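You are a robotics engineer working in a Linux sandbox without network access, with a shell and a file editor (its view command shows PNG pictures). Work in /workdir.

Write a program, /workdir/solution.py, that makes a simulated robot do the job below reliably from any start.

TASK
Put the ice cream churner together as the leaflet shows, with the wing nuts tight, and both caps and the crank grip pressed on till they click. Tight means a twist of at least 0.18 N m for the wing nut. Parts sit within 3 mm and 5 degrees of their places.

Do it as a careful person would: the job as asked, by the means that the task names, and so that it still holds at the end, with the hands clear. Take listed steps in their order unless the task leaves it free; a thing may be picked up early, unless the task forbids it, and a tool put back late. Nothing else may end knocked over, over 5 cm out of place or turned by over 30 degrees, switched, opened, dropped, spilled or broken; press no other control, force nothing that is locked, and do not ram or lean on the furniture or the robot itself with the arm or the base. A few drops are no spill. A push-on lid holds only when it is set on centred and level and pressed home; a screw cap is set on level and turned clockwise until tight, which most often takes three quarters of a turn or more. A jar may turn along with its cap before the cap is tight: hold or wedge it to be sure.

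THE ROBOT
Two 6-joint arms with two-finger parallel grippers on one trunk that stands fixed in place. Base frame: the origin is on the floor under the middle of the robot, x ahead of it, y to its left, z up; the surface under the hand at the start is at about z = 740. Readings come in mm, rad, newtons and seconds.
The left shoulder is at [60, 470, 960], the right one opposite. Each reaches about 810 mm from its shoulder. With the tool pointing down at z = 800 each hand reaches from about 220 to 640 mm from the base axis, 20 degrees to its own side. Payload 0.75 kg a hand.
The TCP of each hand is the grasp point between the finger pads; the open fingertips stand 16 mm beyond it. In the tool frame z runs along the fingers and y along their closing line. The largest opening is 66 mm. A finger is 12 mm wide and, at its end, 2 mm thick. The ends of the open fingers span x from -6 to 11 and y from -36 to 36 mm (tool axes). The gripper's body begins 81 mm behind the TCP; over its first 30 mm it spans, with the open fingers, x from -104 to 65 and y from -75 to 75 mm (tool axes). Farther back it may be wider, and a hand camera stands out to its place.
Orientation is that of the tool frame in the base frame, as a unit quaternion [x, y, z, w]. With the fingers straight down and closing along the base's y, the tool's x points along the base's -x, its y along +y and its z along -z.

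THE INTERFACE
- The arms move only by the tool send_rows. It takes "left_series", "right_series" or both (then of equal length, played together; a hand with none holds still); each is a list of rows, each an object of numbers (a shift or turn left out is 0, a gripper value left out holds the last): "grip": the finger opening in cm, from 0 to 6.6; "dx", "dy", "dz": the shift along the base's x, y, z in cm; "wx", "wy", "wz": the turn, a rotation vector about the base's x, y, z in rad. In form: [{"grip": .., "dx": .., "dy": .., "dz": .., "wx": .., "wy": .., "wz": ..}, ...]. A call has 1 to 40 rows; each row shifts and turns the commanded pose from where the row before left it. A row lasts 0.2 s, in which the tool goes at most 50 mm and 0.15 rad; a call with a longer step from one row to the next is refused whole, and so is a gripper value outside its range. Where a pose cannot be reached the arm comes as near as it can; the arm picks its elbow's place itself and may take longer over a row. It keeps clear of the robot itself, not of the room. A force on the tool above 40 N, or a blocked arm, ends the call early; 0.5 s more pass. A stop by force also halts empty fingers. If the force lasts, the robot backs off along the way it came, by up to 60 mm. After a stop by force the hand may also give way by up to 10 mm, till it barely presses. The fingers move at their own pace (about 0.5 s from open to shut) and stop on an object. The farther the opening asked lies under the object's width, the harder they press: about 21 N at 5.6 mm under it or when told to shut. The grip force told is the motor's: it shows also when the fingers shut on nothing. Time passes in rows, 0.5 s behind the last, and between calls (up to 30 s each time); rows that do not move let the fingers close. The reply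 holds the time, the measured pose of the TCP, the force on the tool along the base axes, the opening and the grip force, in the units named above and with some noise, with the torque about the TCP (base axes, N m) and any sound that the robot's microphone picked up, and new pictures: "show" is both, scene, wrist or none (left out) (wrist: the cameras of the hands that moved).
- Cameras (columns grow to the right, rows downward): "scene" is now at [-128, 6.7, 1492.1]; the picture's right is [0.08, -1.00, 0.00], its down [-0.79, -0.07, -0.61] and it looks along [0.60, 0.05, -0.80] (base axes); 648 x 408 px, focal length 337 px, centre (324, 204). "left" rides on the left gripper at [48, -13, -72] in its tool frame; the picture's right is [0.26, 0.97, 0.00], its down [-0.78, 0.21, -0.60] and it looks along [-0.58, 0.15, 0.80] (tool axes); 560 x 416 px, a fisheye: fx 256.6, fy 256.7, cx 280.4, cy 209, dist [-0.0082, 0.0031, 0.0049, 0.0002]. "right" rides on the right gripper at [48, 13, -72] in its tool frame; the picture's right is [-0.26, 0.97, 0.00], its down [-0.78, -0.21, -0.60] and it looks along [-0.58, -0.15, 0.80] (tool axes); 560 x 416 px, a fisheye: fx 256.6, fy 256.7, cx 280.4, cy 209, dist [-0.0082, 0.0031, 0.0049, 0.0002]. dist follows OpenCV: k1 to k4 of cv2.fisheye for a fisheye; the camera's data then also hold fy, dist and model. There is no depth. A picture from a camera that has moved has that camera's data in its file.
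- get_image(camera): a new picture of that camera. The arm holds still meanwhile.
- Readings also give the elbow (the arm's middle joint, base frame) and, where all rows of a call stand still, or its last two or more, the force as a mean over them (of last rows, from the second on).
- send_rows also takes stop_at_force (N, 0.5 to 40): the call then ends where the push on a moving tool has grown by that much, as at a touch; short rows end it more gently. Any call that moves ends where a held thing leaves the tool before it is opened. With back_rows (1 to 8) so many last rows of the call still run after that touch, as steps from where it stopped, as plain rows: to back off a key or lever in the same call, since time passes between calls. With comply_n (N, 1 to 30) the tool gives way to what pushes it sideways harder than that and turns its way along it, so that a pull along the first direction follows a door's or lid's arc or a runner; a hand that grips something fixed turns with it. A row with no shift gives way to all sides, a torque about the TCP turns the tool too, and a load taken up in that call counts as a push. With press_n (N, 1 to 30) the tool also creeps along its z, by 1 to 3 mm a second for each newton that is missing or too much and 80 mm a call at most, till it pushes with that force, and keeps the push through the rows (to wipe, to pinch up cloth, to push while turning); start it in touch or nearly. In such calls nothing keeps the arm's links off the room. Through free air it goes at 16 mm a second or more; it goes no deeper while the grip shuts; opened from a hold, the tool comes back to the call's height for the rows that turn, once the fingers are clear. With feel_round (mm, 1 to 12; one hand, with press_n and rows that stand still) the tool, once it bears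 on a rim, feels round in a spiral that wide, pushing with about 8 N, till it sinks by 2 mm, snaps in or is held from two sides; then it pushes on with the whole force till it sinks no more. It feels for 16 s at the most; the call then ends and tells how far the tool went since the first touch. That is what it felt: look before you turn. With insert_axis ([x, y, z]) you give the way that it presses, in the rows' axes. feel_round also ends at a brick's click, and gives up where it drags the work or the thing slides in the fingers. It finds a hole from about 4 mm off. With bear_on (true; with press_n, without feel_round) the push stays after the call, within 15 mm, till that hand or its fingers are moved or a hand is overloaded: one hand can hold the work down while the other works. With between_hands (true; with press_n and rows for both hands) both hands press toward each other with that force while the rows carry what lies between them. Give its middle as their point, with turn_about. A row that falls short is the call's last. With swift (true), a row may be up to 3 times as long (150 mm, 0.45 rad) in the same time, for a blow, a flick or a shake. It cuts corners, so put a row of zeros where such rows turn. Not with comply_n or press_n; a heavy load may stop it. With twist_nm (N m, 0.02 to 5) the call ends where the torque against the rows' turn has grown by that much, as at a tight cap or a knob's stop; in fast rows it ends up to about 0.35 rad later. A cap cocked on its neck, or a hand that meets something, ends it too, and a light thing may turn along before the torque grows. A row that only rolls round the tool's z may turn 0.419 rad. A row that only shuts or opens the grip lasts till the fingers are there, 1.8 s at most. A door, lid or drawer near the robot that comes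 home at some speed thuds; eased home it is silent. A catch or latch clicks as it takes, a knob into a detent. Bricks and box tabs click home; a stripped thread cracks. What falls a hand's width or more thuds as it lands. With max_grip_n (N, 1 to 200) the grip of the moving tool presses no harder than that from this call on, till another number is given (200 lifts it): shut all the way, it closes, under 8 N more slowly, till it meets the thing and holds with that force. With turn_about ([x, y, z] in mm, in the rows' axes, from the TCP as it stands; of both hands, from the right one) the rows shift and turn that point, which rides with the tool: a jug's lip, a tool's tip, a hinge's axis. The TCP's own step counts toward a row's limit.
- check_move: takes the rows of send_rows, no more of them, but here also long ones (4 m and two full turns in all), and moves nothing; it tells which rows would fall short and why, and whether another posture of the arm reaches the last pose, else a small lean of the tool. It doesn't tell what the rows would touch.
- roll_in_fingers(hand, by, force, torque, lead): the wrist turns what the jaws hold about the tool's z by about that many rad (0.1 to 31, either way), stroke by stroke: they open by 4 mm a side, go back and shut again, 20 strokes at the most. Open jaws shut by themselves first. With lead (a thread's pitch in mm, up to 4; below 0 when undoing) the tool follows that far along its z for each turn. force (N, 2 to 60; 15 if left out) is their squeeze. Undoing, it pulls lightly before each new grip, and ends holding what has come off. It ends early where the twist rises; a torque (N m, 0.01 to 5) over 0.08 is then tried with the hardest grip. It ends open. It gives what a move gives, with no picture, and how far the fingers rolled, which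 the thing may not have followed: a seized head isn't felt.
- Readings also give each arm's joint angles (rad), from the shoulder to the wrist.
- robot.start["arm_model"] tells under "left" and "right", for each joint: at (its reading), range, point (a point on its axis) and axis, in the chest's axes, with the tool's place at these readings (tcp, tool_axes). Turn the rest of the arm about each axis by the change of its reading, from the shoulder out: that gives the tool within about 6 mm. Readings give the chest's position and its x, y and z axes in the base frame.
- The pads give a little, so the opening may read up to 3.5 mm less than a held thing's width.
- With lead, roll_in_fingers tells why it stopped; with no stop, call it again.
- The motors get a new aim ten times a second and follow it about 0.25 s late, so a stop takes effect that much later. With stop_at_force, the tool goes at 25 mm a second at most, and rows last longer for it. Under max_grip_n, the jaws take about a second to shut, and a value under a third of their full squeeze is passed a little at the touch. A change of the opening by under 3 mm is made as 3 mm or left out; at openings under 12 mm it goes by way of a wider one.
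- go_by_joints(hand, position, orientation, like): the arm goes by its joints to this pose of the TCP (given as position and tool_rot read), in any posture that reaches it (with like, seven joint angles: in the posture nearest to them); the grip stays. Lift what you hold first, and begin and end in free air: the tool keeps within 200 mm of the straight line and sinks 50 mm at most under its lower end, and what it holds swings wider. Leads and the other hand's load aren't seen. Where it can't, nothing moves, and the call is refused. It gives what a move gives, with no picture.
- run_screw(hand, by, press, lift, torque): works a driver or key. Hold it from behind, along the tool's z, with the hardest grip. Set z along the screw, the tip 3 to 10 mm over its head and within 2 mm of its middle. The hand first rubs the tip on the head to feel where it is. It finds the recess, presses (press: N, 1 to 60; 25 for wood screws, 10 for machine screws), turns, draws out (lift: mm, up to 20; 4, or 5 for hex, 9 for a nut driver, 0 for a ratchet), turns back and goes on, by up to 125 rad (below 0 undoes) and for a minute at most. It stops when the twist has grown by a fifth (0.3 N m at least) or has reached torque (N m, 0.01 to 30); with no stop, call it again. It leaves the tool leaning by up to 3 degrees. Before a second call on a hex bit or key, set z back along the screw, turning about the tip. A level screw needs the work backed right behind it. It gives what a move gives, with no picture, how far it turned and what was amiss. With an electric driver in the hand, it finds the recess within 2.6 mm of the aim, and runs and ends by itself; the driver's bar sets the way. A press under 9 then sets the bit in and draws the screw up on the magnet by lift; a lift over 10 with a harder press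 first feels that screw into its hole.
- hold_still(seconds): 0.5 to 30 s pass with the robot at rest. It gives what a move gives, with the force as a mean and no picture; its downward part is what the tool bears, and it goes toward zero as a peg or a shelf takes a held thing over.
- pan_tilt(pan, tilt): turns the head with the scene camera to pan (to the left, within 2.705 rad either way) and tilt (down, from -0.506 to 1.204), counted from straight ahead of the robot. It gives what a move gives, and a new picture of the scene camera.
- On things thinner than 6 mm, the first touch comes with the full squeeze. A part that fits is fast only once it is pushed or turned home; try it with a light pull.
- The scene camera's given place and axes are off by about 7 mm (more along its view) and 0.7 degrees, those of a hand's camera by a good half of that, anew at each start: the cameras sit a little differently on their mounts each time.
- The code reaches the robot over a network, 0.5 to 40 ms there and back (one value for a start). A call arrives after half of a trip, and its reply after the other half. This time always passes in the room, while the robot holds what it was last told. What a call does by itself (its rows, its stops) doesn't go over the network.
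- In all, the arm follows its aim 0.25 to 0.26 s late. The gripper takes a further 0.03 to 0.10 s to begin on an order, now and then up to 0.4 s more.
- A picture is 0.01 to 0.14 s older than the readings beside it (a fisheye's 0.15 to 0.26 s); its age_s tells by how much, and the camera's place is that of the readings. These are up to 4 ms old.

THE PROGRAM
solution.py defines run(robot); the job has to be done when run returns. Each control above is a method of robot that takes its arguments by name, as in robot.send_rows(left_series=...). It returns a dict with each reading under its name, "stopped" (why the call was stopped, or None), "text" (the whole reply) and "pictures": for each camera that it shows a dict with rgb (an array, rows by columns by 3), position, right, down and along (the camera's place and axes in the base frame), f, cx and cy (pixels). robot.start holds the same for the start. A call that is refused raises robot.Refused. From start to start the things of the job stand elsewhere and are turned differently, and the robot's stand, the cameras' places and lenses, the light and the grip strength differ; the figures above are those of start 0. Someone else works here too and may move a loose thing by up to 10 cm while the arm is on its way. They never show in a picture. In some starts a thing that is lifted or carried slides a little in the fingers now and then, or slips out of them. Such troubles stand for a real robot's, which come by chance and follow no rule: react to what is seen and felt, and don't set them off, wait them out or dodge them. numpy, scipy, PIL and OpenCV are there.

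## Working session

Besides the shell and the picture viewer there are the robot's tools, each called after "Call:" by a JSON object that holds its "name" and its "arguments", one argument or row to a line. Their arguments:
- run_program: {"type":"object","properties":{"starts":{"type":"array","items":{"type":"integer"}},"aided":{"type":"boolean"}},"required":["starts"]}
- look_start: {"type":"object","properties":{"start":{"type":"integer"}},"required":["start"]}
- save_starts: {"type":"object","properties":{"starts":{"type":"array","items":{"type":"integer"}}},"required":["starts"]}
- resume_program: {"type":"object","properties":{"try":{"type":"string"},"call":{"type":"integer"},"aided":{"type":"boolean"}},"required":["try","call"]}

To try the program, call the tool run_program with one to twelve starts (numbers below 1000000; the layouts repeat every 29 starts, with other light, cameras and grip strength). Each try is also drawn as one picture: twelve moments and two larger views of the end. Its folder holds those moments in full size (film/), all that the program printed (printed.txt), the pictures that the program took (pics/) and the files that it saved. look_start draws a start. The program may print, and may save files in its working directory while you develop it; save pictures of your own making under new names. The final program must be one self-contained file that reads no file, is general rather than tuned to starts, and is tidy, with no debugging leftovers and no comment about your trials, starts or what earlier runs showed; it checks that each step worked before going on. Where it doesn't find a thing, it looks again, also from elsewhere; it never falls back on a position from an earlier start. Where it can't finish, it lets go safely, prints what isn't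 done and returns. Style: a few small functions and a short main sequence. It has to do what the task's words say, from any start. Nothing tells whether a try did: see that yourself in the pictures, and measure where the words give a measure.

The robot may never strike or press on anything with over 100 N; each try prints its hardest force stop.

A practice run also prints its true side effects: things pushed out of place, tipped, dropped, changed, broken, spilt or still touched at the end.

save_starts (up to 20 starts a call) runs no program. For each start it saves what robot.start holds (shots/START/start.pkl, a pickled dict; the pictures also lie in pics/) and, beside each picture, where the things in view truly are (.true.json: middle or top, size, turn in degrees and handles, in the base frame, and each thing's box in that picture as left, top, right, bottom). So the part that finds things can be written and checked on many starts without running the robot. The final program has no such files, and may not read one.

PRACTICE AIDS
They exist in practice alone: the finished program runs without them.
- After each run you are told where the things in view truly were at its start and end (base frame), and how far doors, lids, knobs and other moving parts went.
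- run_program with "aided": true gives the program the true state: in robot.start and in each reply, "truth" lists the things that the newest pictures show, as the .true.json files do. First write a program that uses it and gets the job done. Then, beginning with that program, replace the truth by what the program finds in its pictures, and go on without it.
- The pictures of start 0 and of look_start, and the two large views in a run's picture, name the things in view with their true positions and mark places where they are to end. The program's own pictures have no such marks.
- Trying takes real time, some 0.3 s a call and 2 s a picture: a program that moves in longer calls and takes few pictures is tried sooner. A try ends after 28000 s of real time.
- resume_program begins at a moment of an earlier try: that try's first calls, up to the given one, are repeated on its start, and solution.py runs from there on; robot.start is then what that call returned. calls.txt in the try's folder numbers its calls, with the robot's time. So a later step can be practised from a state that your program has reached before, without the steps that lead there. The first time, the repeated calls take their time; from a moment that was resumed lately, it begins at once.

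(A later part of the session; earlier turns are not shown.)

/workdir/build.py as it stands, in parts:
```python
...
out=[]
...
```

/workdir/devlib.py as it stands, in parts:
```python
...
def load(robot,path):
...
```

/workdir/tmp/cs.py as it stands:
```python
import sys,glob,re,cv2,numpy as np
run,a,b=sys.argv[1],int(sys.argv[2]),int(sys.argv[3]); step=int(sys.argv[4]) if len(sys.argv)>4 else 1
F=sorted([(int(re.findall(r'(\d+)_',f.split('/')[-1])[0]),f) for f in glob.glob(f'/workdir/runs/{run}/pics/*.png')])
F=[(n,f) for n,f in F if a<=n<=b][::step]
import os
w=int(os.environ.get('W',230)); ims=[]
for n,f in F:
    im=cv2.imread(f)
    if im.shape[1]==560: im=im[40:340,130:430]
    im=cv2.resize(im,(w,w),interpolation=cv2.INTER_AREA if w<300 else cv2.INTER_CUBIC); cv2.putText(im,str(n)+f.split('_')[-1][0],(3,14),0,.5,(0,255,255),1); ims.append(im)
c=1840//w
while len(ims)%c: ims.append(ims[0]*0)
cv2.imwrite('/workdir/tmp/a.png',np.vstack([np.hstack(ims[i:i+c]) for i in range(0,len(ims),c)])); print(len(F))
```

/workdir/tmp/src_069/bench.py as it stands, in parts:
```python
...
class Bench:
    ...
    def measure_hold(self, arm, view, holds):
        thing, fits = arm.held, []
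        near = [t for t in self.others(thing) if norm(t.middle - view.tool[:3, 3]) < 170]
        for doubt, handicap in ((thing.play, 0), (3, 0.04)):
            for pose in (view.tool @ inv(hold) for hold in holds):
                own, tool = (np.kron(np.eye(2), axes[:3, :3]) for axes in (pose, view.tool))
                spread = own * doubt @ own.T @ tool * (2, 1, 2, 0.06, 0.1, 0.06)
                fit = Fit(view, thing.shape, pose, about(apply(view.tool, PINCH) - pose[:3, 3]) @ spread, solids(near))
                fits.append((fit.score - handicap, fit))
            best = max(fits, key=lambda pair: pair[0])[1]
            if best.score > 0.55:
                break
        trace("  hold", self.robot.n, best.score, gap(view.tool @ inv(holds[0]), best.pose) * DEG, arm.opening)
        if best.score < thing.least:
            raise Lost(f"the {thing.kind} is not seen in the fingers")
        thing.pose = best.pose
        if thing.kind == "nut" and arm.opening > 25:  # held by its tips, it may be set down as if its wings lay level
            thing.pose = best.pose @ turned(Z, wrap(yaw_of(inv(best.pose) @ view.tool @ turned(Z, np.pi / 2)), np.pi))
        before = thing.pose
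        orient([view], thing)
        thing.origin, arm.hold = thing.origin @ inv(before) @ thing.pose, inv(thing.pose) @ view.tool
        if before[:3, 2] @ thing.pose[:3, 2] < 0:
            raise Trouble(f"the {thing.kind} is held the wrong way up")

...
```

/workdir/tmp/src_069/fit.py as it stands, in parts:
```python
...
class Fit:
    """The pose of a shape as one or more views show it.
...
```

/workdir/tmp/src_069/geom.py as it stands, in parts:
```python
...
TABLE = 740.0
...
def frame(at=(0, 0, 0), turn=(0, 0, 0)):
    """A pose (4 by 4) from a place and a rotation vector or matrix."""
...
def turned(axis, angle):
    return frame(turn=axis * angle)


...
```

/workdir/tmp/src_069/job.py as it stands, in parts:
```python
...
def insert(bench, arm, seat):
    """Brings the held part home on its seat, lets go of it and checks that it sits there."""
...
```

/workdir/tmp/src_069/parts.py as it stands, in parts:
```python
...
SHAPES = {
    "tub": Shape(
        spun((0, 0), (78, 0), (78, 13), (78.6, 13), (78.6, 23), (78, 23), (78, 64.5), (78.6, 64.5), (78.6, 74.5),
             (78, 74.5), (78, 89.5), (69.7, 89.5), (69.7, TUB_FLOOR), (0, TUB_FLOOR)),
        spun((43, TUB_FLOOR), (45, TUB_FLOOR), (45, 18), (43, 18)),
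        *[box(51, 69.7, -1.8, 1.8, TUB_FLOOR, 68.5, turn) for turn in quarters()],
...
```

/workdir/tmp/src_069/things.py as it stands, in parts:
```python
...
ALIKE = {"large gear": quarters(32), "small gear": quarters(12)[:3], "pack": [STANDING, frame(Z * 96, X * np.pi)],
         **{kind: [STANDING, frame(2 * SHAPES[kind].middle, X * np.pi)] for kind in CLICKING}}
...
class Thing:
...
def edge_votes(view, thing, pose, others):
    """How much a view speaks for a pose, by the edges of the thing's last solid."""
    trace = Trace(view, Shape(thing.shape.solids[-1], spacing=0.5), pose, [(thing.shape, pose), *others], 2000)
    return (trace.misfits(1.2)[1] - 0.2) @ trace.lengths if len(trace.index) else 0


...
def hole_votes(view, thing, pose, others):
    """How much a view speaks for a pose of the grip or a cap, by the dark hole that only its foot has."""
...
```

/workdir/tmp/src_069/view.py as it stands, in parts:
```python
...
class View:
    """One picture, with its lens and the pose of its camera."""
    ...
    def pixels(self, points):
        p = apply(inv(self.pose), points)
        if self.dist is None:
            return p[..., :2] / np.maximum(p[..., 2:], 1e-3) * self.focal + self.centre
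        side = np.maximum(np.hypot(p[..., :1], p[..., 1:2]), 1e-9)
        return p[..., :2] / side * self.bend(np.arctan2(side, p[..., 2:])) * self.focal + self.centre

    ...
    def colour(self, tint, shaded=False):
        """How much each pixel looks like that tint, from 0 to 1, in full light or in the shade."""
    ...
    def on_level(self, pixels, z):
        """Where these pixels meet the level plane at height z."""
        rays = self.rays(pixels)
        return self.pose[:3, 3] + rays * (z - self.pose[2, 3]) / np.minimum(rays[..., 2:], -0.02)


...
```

View /workdir/tmp/a.png

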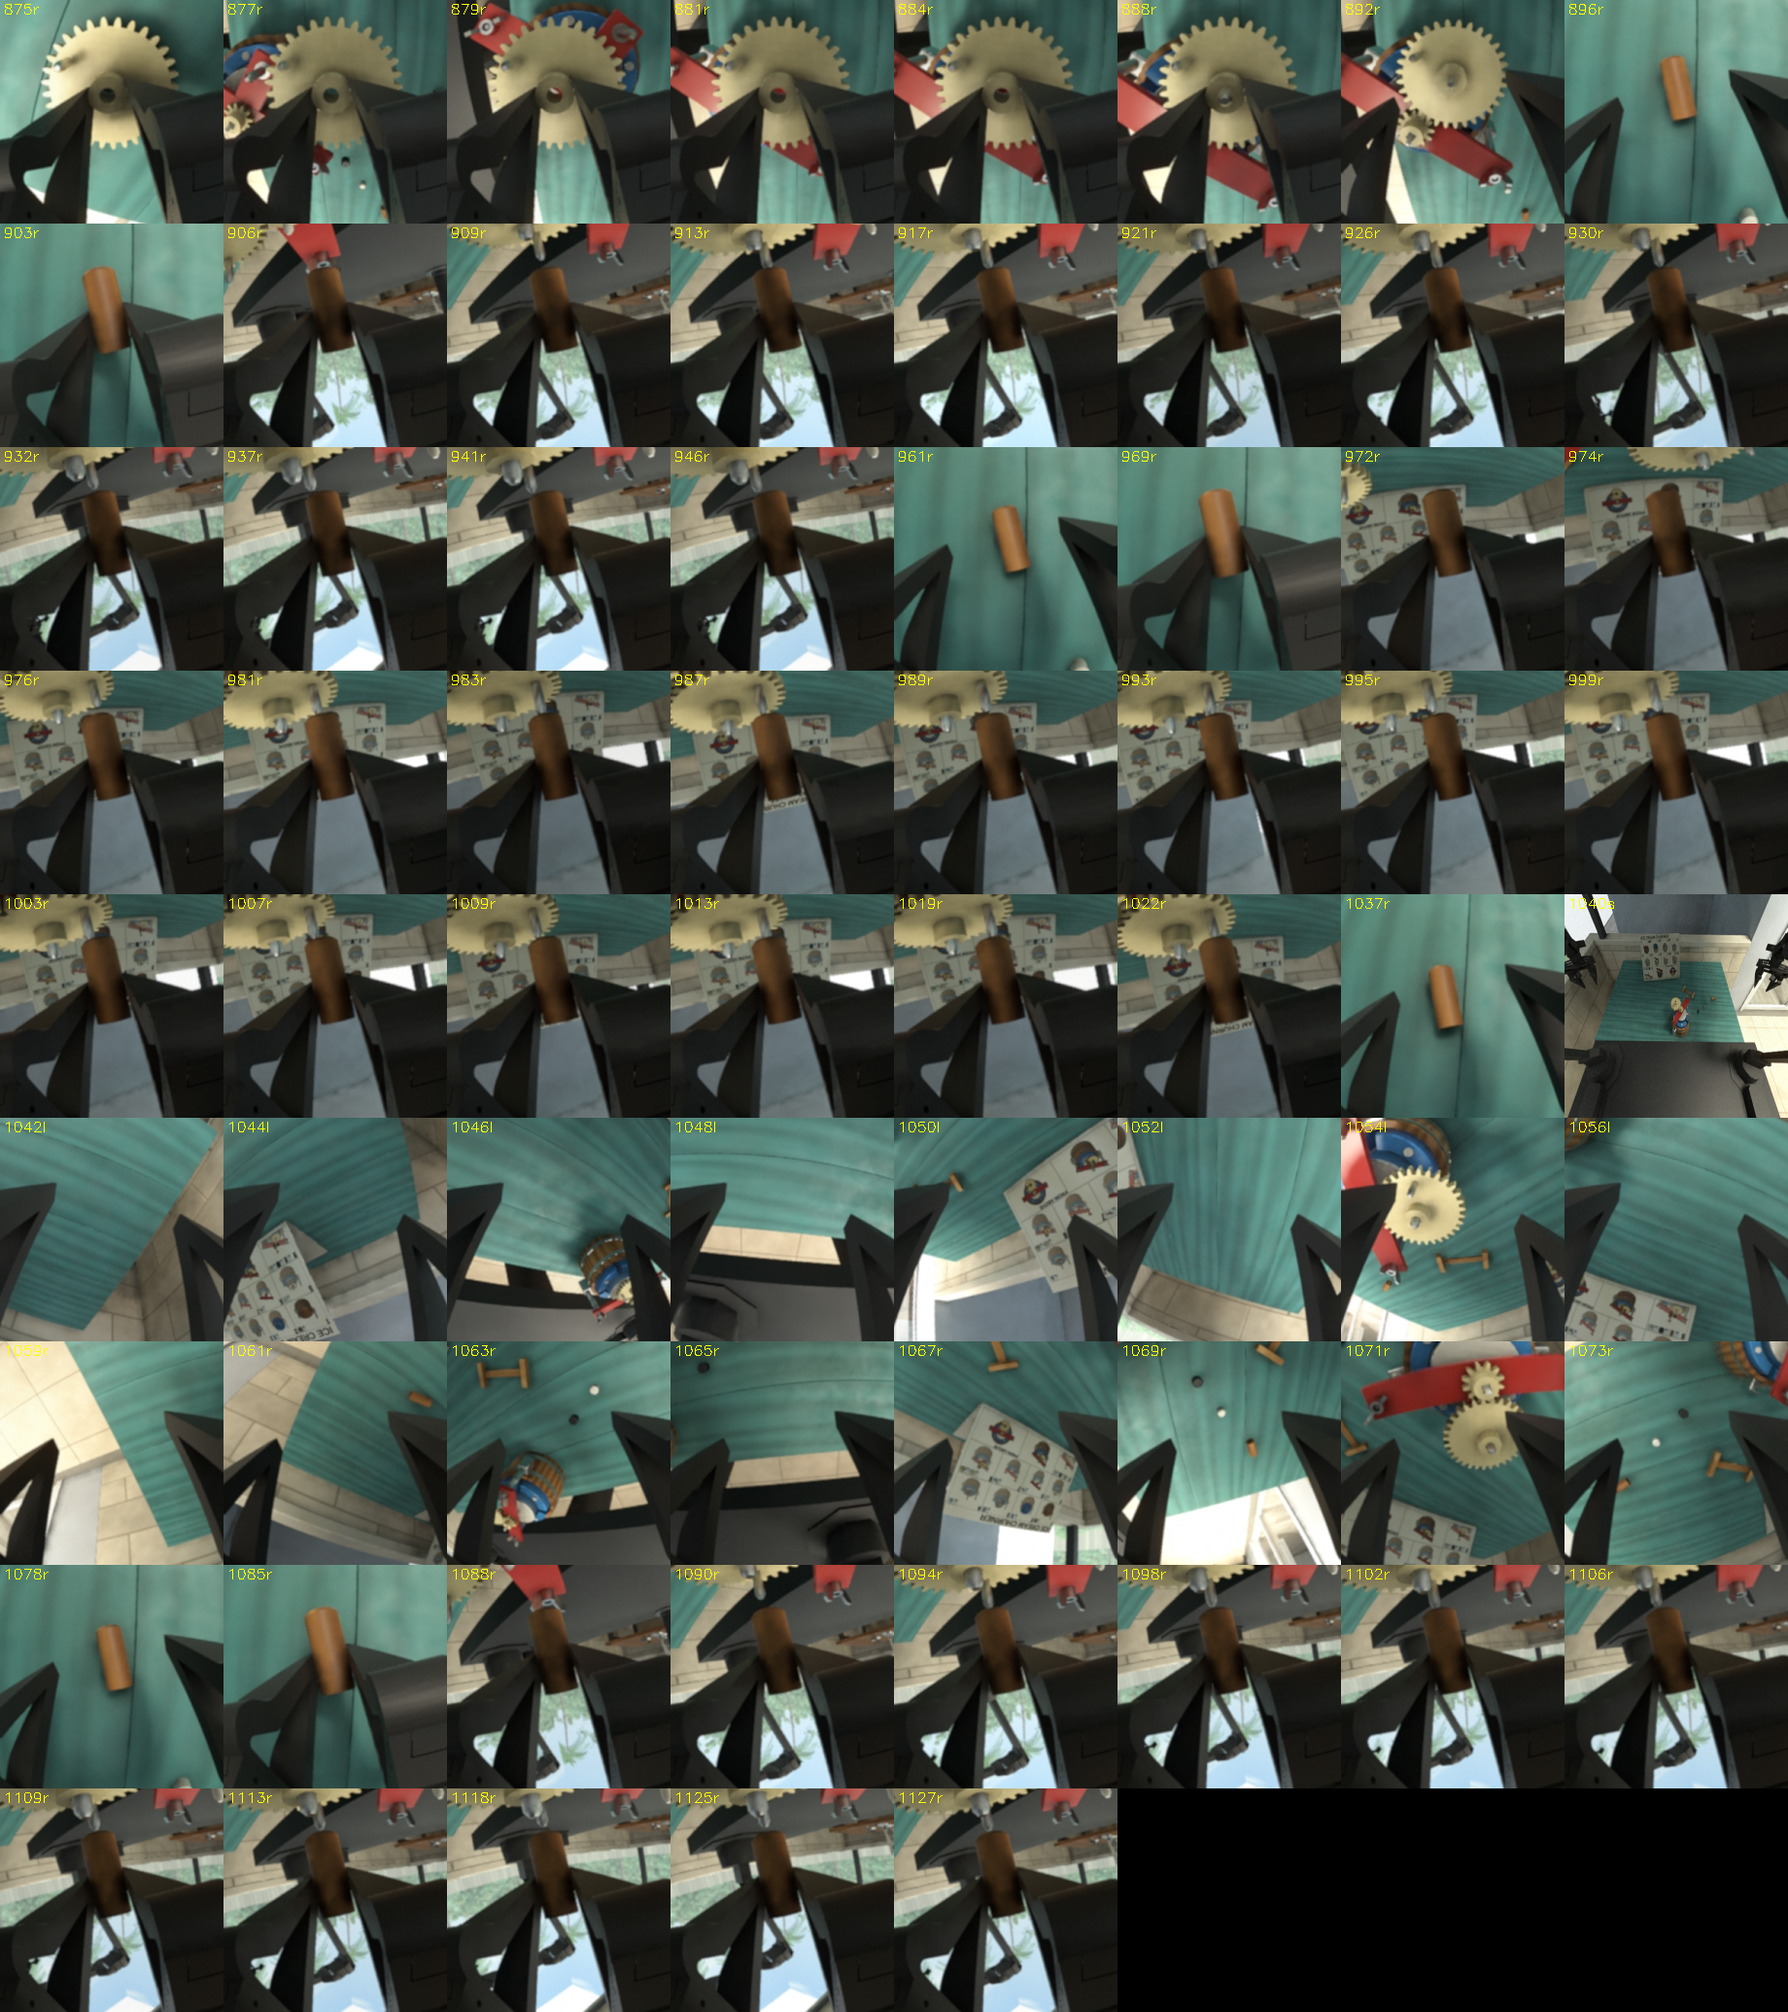

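```bash
cd /workdir; python3 - <<'E'
import cv2,numpy as np
def crop(run,n,s,box,w=450):
    im=cv2.imread(f'runs/{run}/pics/{n:03d}_{s}.png'); x0,y0,x1,y1=box
    im=cv2.resize(im[y0:y1,x0:x1],(w,w),interpolation=cv2.INTER_CUBIC); im=np.uint8(255*(im/255.)**0.7); cv2.putText(im,str(n),(3,14),0,.5,(0,255,255),1); return im
A=[crop('069_start64',n,'right',(190,20,370,200)) for n in (896,903,909,913,917,921,926,930,969,976,981,987)]
cv2.imwrite('tmp/b.png',np.vstack([np.hstack(A[i:i+4]) for i in (0,4,8)]))
E
python3 tmp/cs.py 069_start64 1128 1500
```

```text
98
```

View /workdir/tmp/b.png

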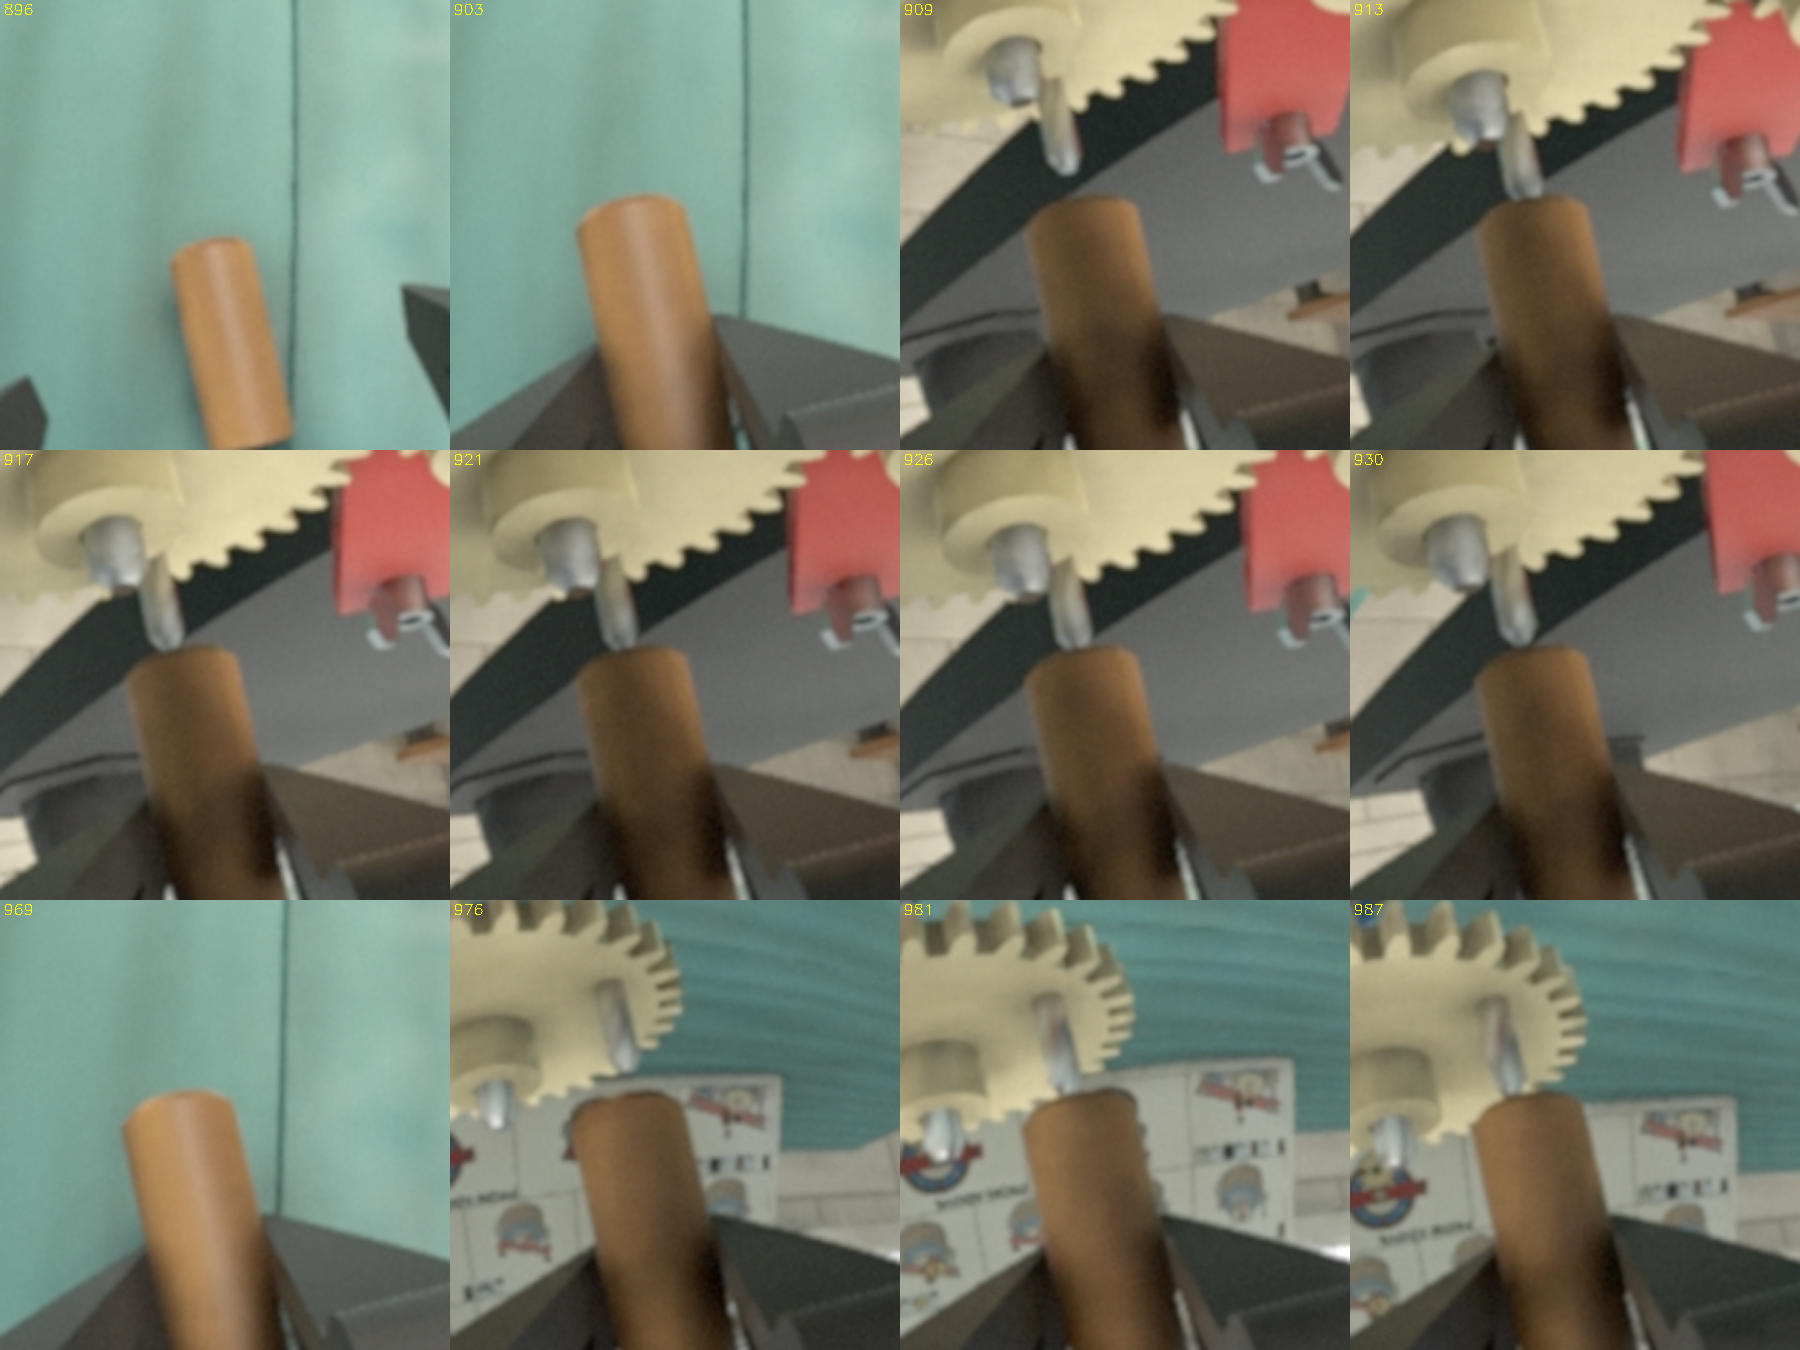

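View /workdir/tmp/a.png

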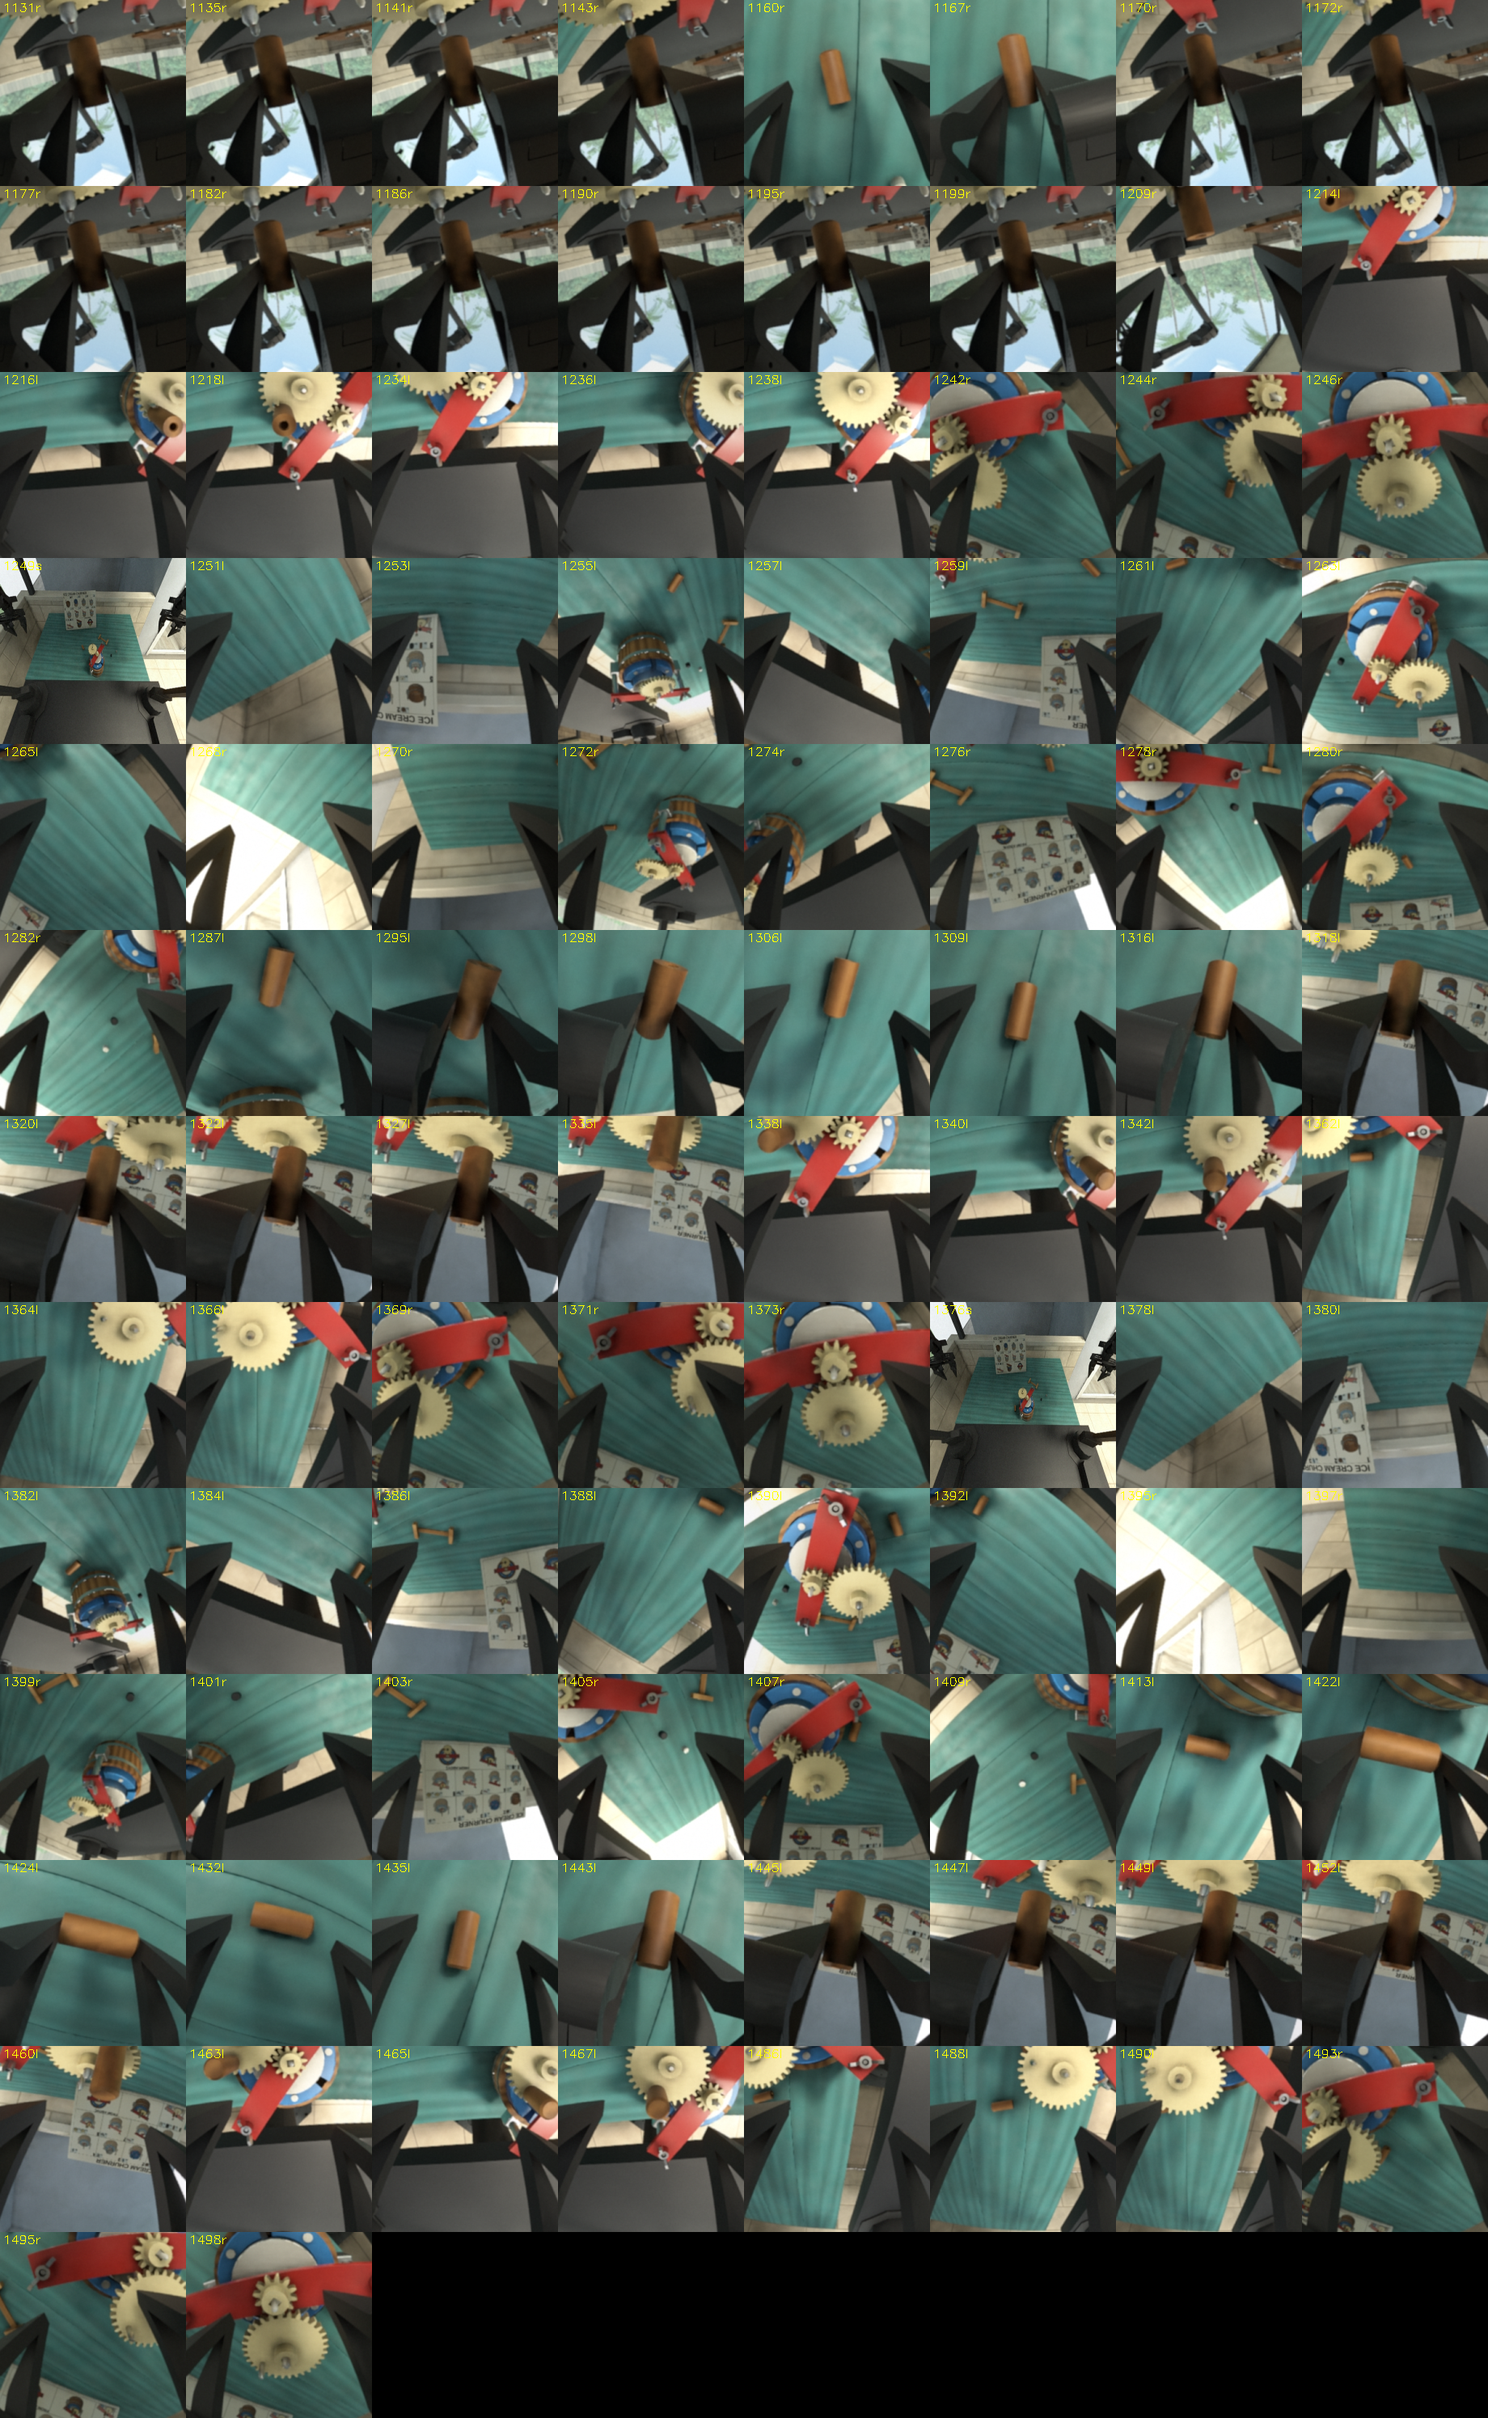

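```bash
cd /workdir; ls runs/069_start64/pics | sort -n | tail -2;  ls runs/069_start59/pics | sort -n | tail -1; W=200 python3 tmp/cs.py 069_start59 860 1290
```

```text
1563_left.json
1563_left.png
1559_right.png
134
```

View /workdir/tmp/a.png

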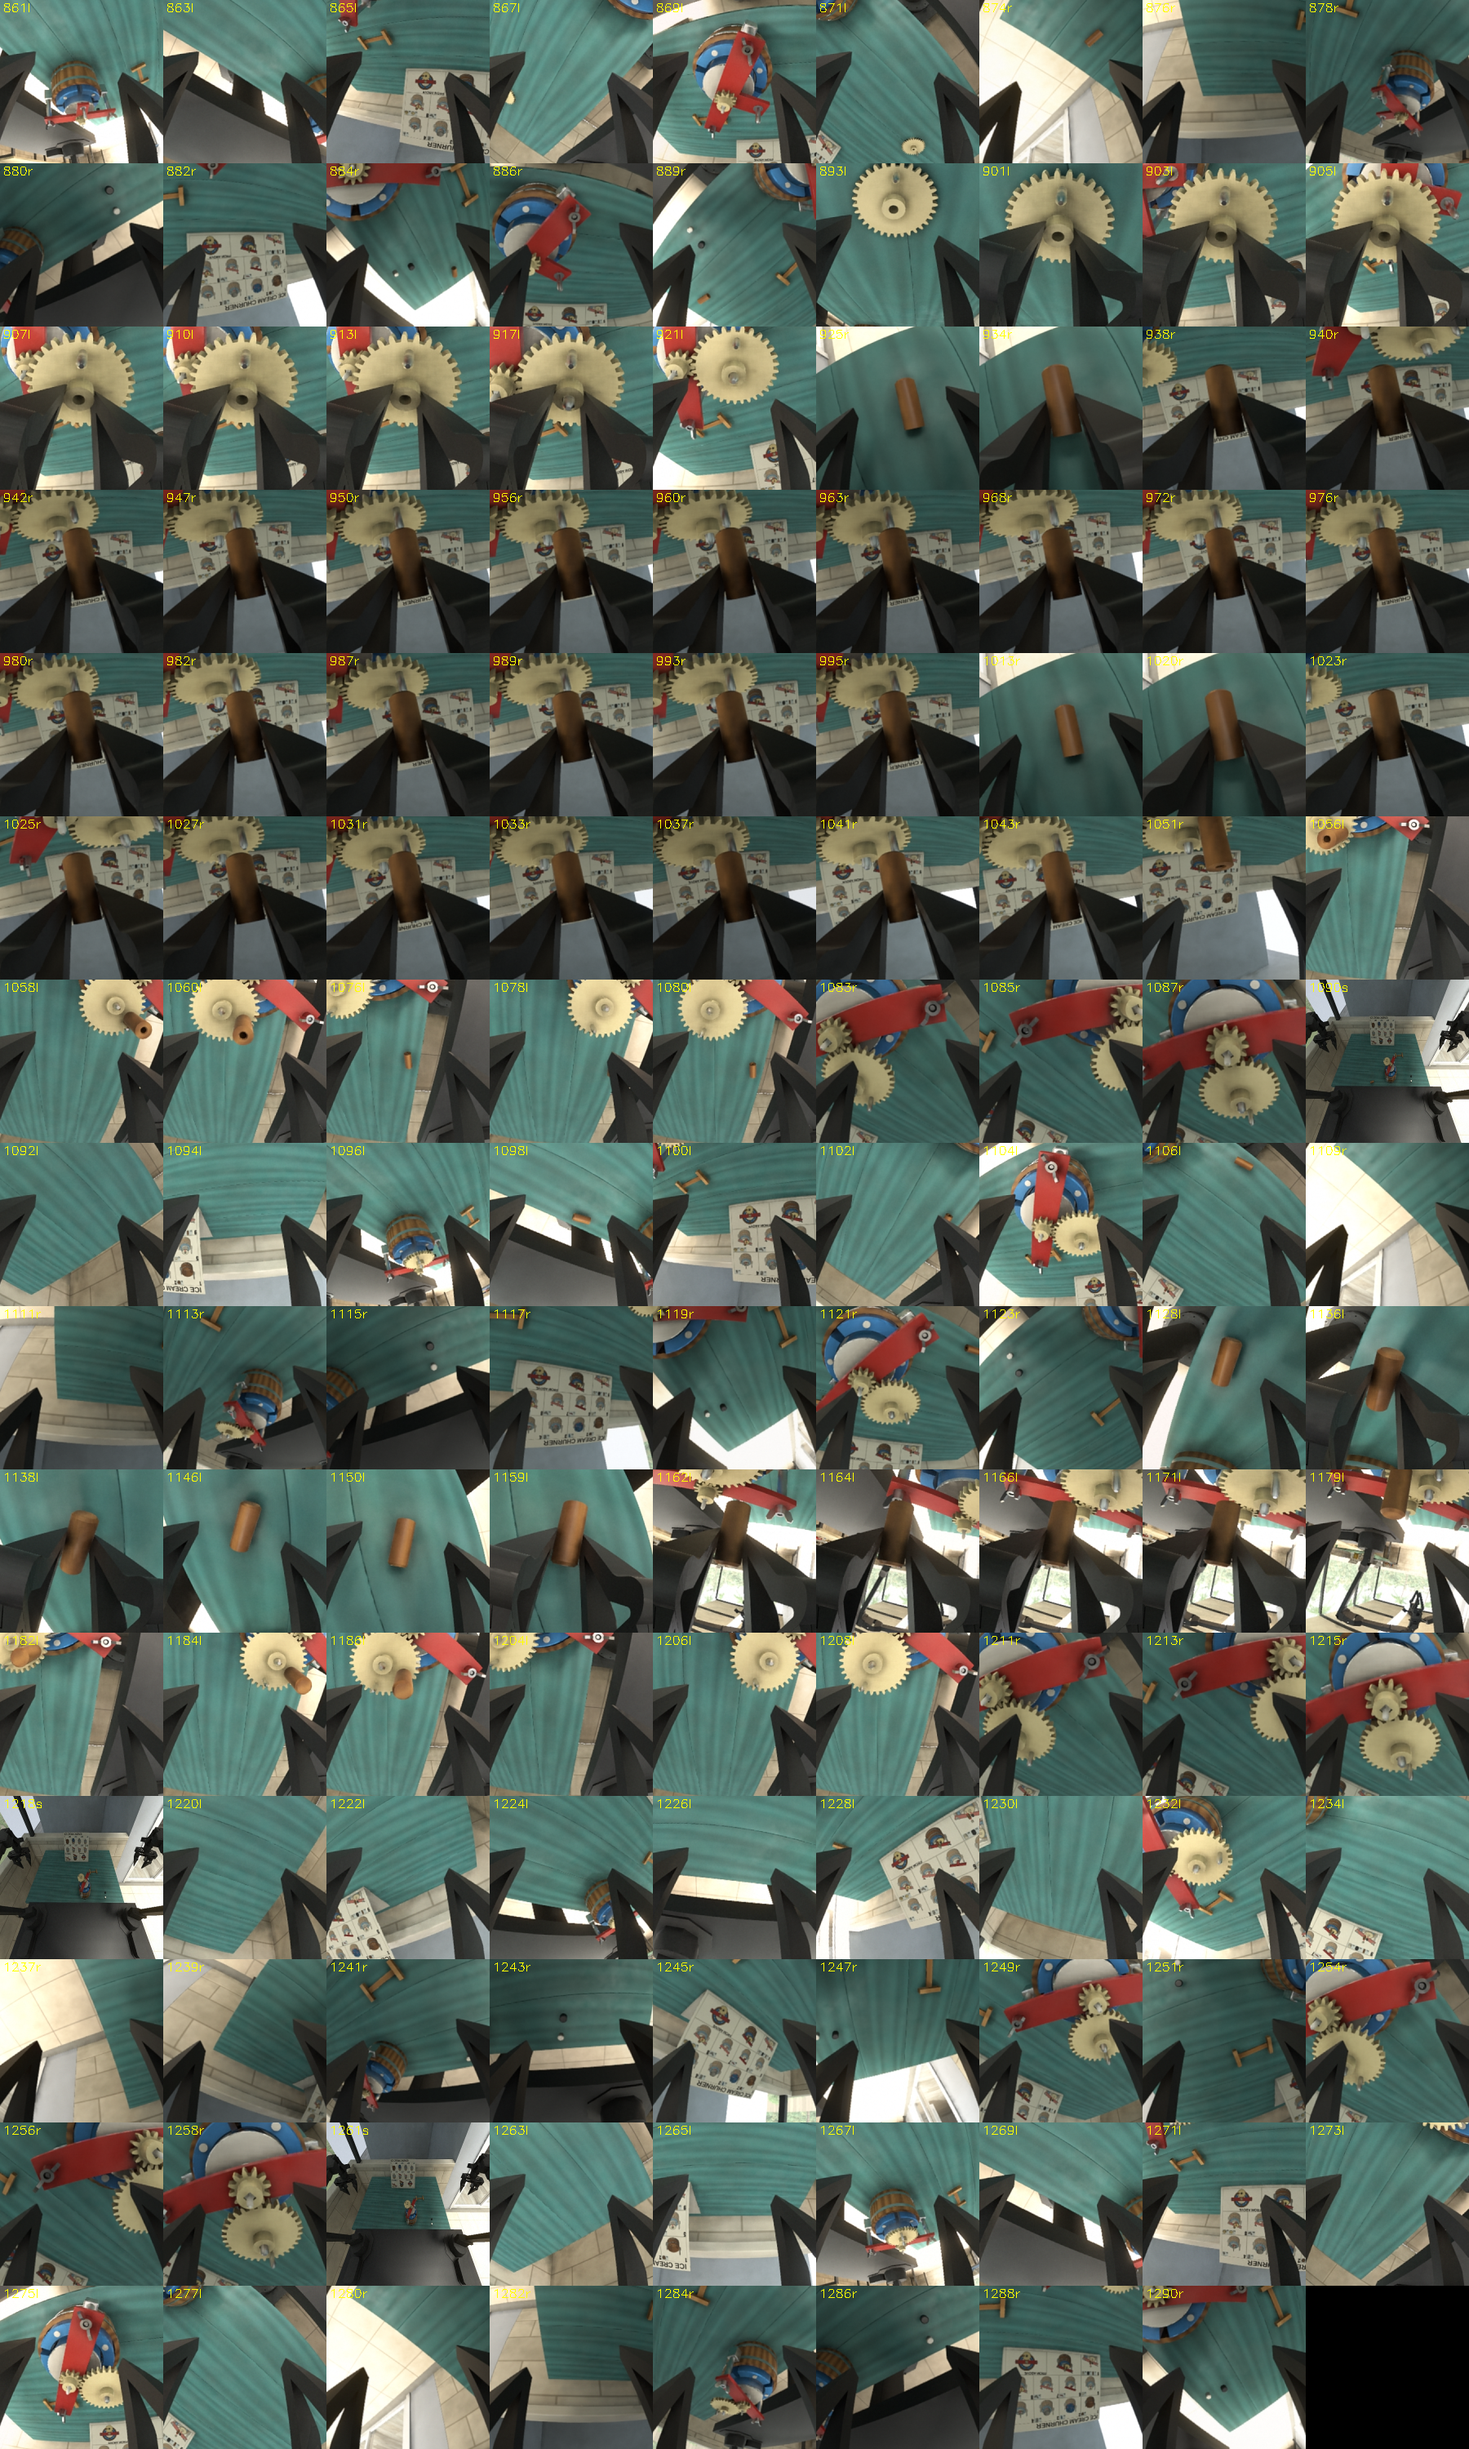

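```bash
cd /workdir; cat > tmp/q4.py <<'E'
import sys; sys.path.insert(0,'/workdir')
from devlib import *
from job import *
import json
from calib import sheet
def pic(run,n,s):
    d=json.load(open(f'runs/{run}/pics/{n:03d}_{s}.json')); d['rgb']=cv2.imread(f'runs/{run}/pics/{n:03d}_{s}.png')[...,::-1].copy(); return d
for run,n,px in [('069_start64',896,((272,112),(284,200))),('069_start64',961,None),('069_start64',1037,None),('069_start64',1078,None),('069_start59',925,None),('069_start59',1012,None)]:
    v=View(pic(run,n,'right'))
    m=v.colour('wood')>0.1; m[:, :220]=0; m[:,340:]=0; m[260:]=0
    P=np.argwhere(m)[:,::-1]; G=v.on_level(P,TABLE+10); c=G.mean(0); ax=np.linalg.svd(G-c,full_matrices=False)[2][0]
    if v.pixels(c[None]+ax)[0,1]>v.pixels(c[None])[0,1]: ax=-ax   # ax points up the picture: the closed top
    pose=frame(c-22.5*ax,Z*(np.arctan2(ax[1],ax[0])+np.pi/2))@turned(X,np.pi/2)
    f=Fit(v,SHAPES['grip'],pose,np.diag([4,4,6,0.05,0.05,0.1])); t=Thing('grip',f.pose); out=[]
    for p in t.pose@ALIKE['grip']:
        p=Fit(v,t.shape,p,(1,1,.5,0,0,0),(),wide=False).pose
        out.append((round(float(60*hole_votes(v,t,p,())),1),round(float(edge_votes(v,t,p,())),1)))
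    print(run,n,round(f.score,2),f.pose[:3,2]@ax,'right way',out[0],'wrong way',out[1])
E
OMP_NUM_THREADS=1 python3 tmp/q4.py; W=200 python3 tmp/cs.py 069_start62 150 520
```

```text
069_start64 896 0.74 0.9997820777636908 right way (0.0, 103.7) wrong way (0.0, 93.4)
069_start64 961 0.64 0.9994368777459482 right way (0.0, 69.4) wrong way (0.0, 63.7)
069_start64 1037 0.67 0.9977077767313256 right way (0.0, 107.0) wrong way (0.0, 79.2)
069_start64 1078 0.71 0.9998211396359654 right way (0.0, 73.3) wrong way (0.0, 62.4)
069_start59 925 0.77 0.9990762427068878 right way (0.0, 145.5) wrong way (0.0, 121.0)
37Traceback (most recent call last):
  File "/workdir/tmp/q4.py", line 9, in <module>
    v=View(pic(run,n,'right'))
           ~~~^^^^^^^^^^^^^^^
  File "/workdir/tmp/q4.py", line 7, in pic
    d=json.load(open(f'runs/{run}/pics/{n:03d}_{s}.json')); d['rgb']=cv2.imread(f'runs/{run}/pics/{n:03d}_{s}.png')[...,::-1].copy(); return d
                ~~~~^^^^^^^^^^^^^^^^^^^^^^^^^^^^^^^^^^^^^
FileNotFoundError: [Errno 2] No such file or directory: 'runs/069_start59/pics/1012_right.json'
```

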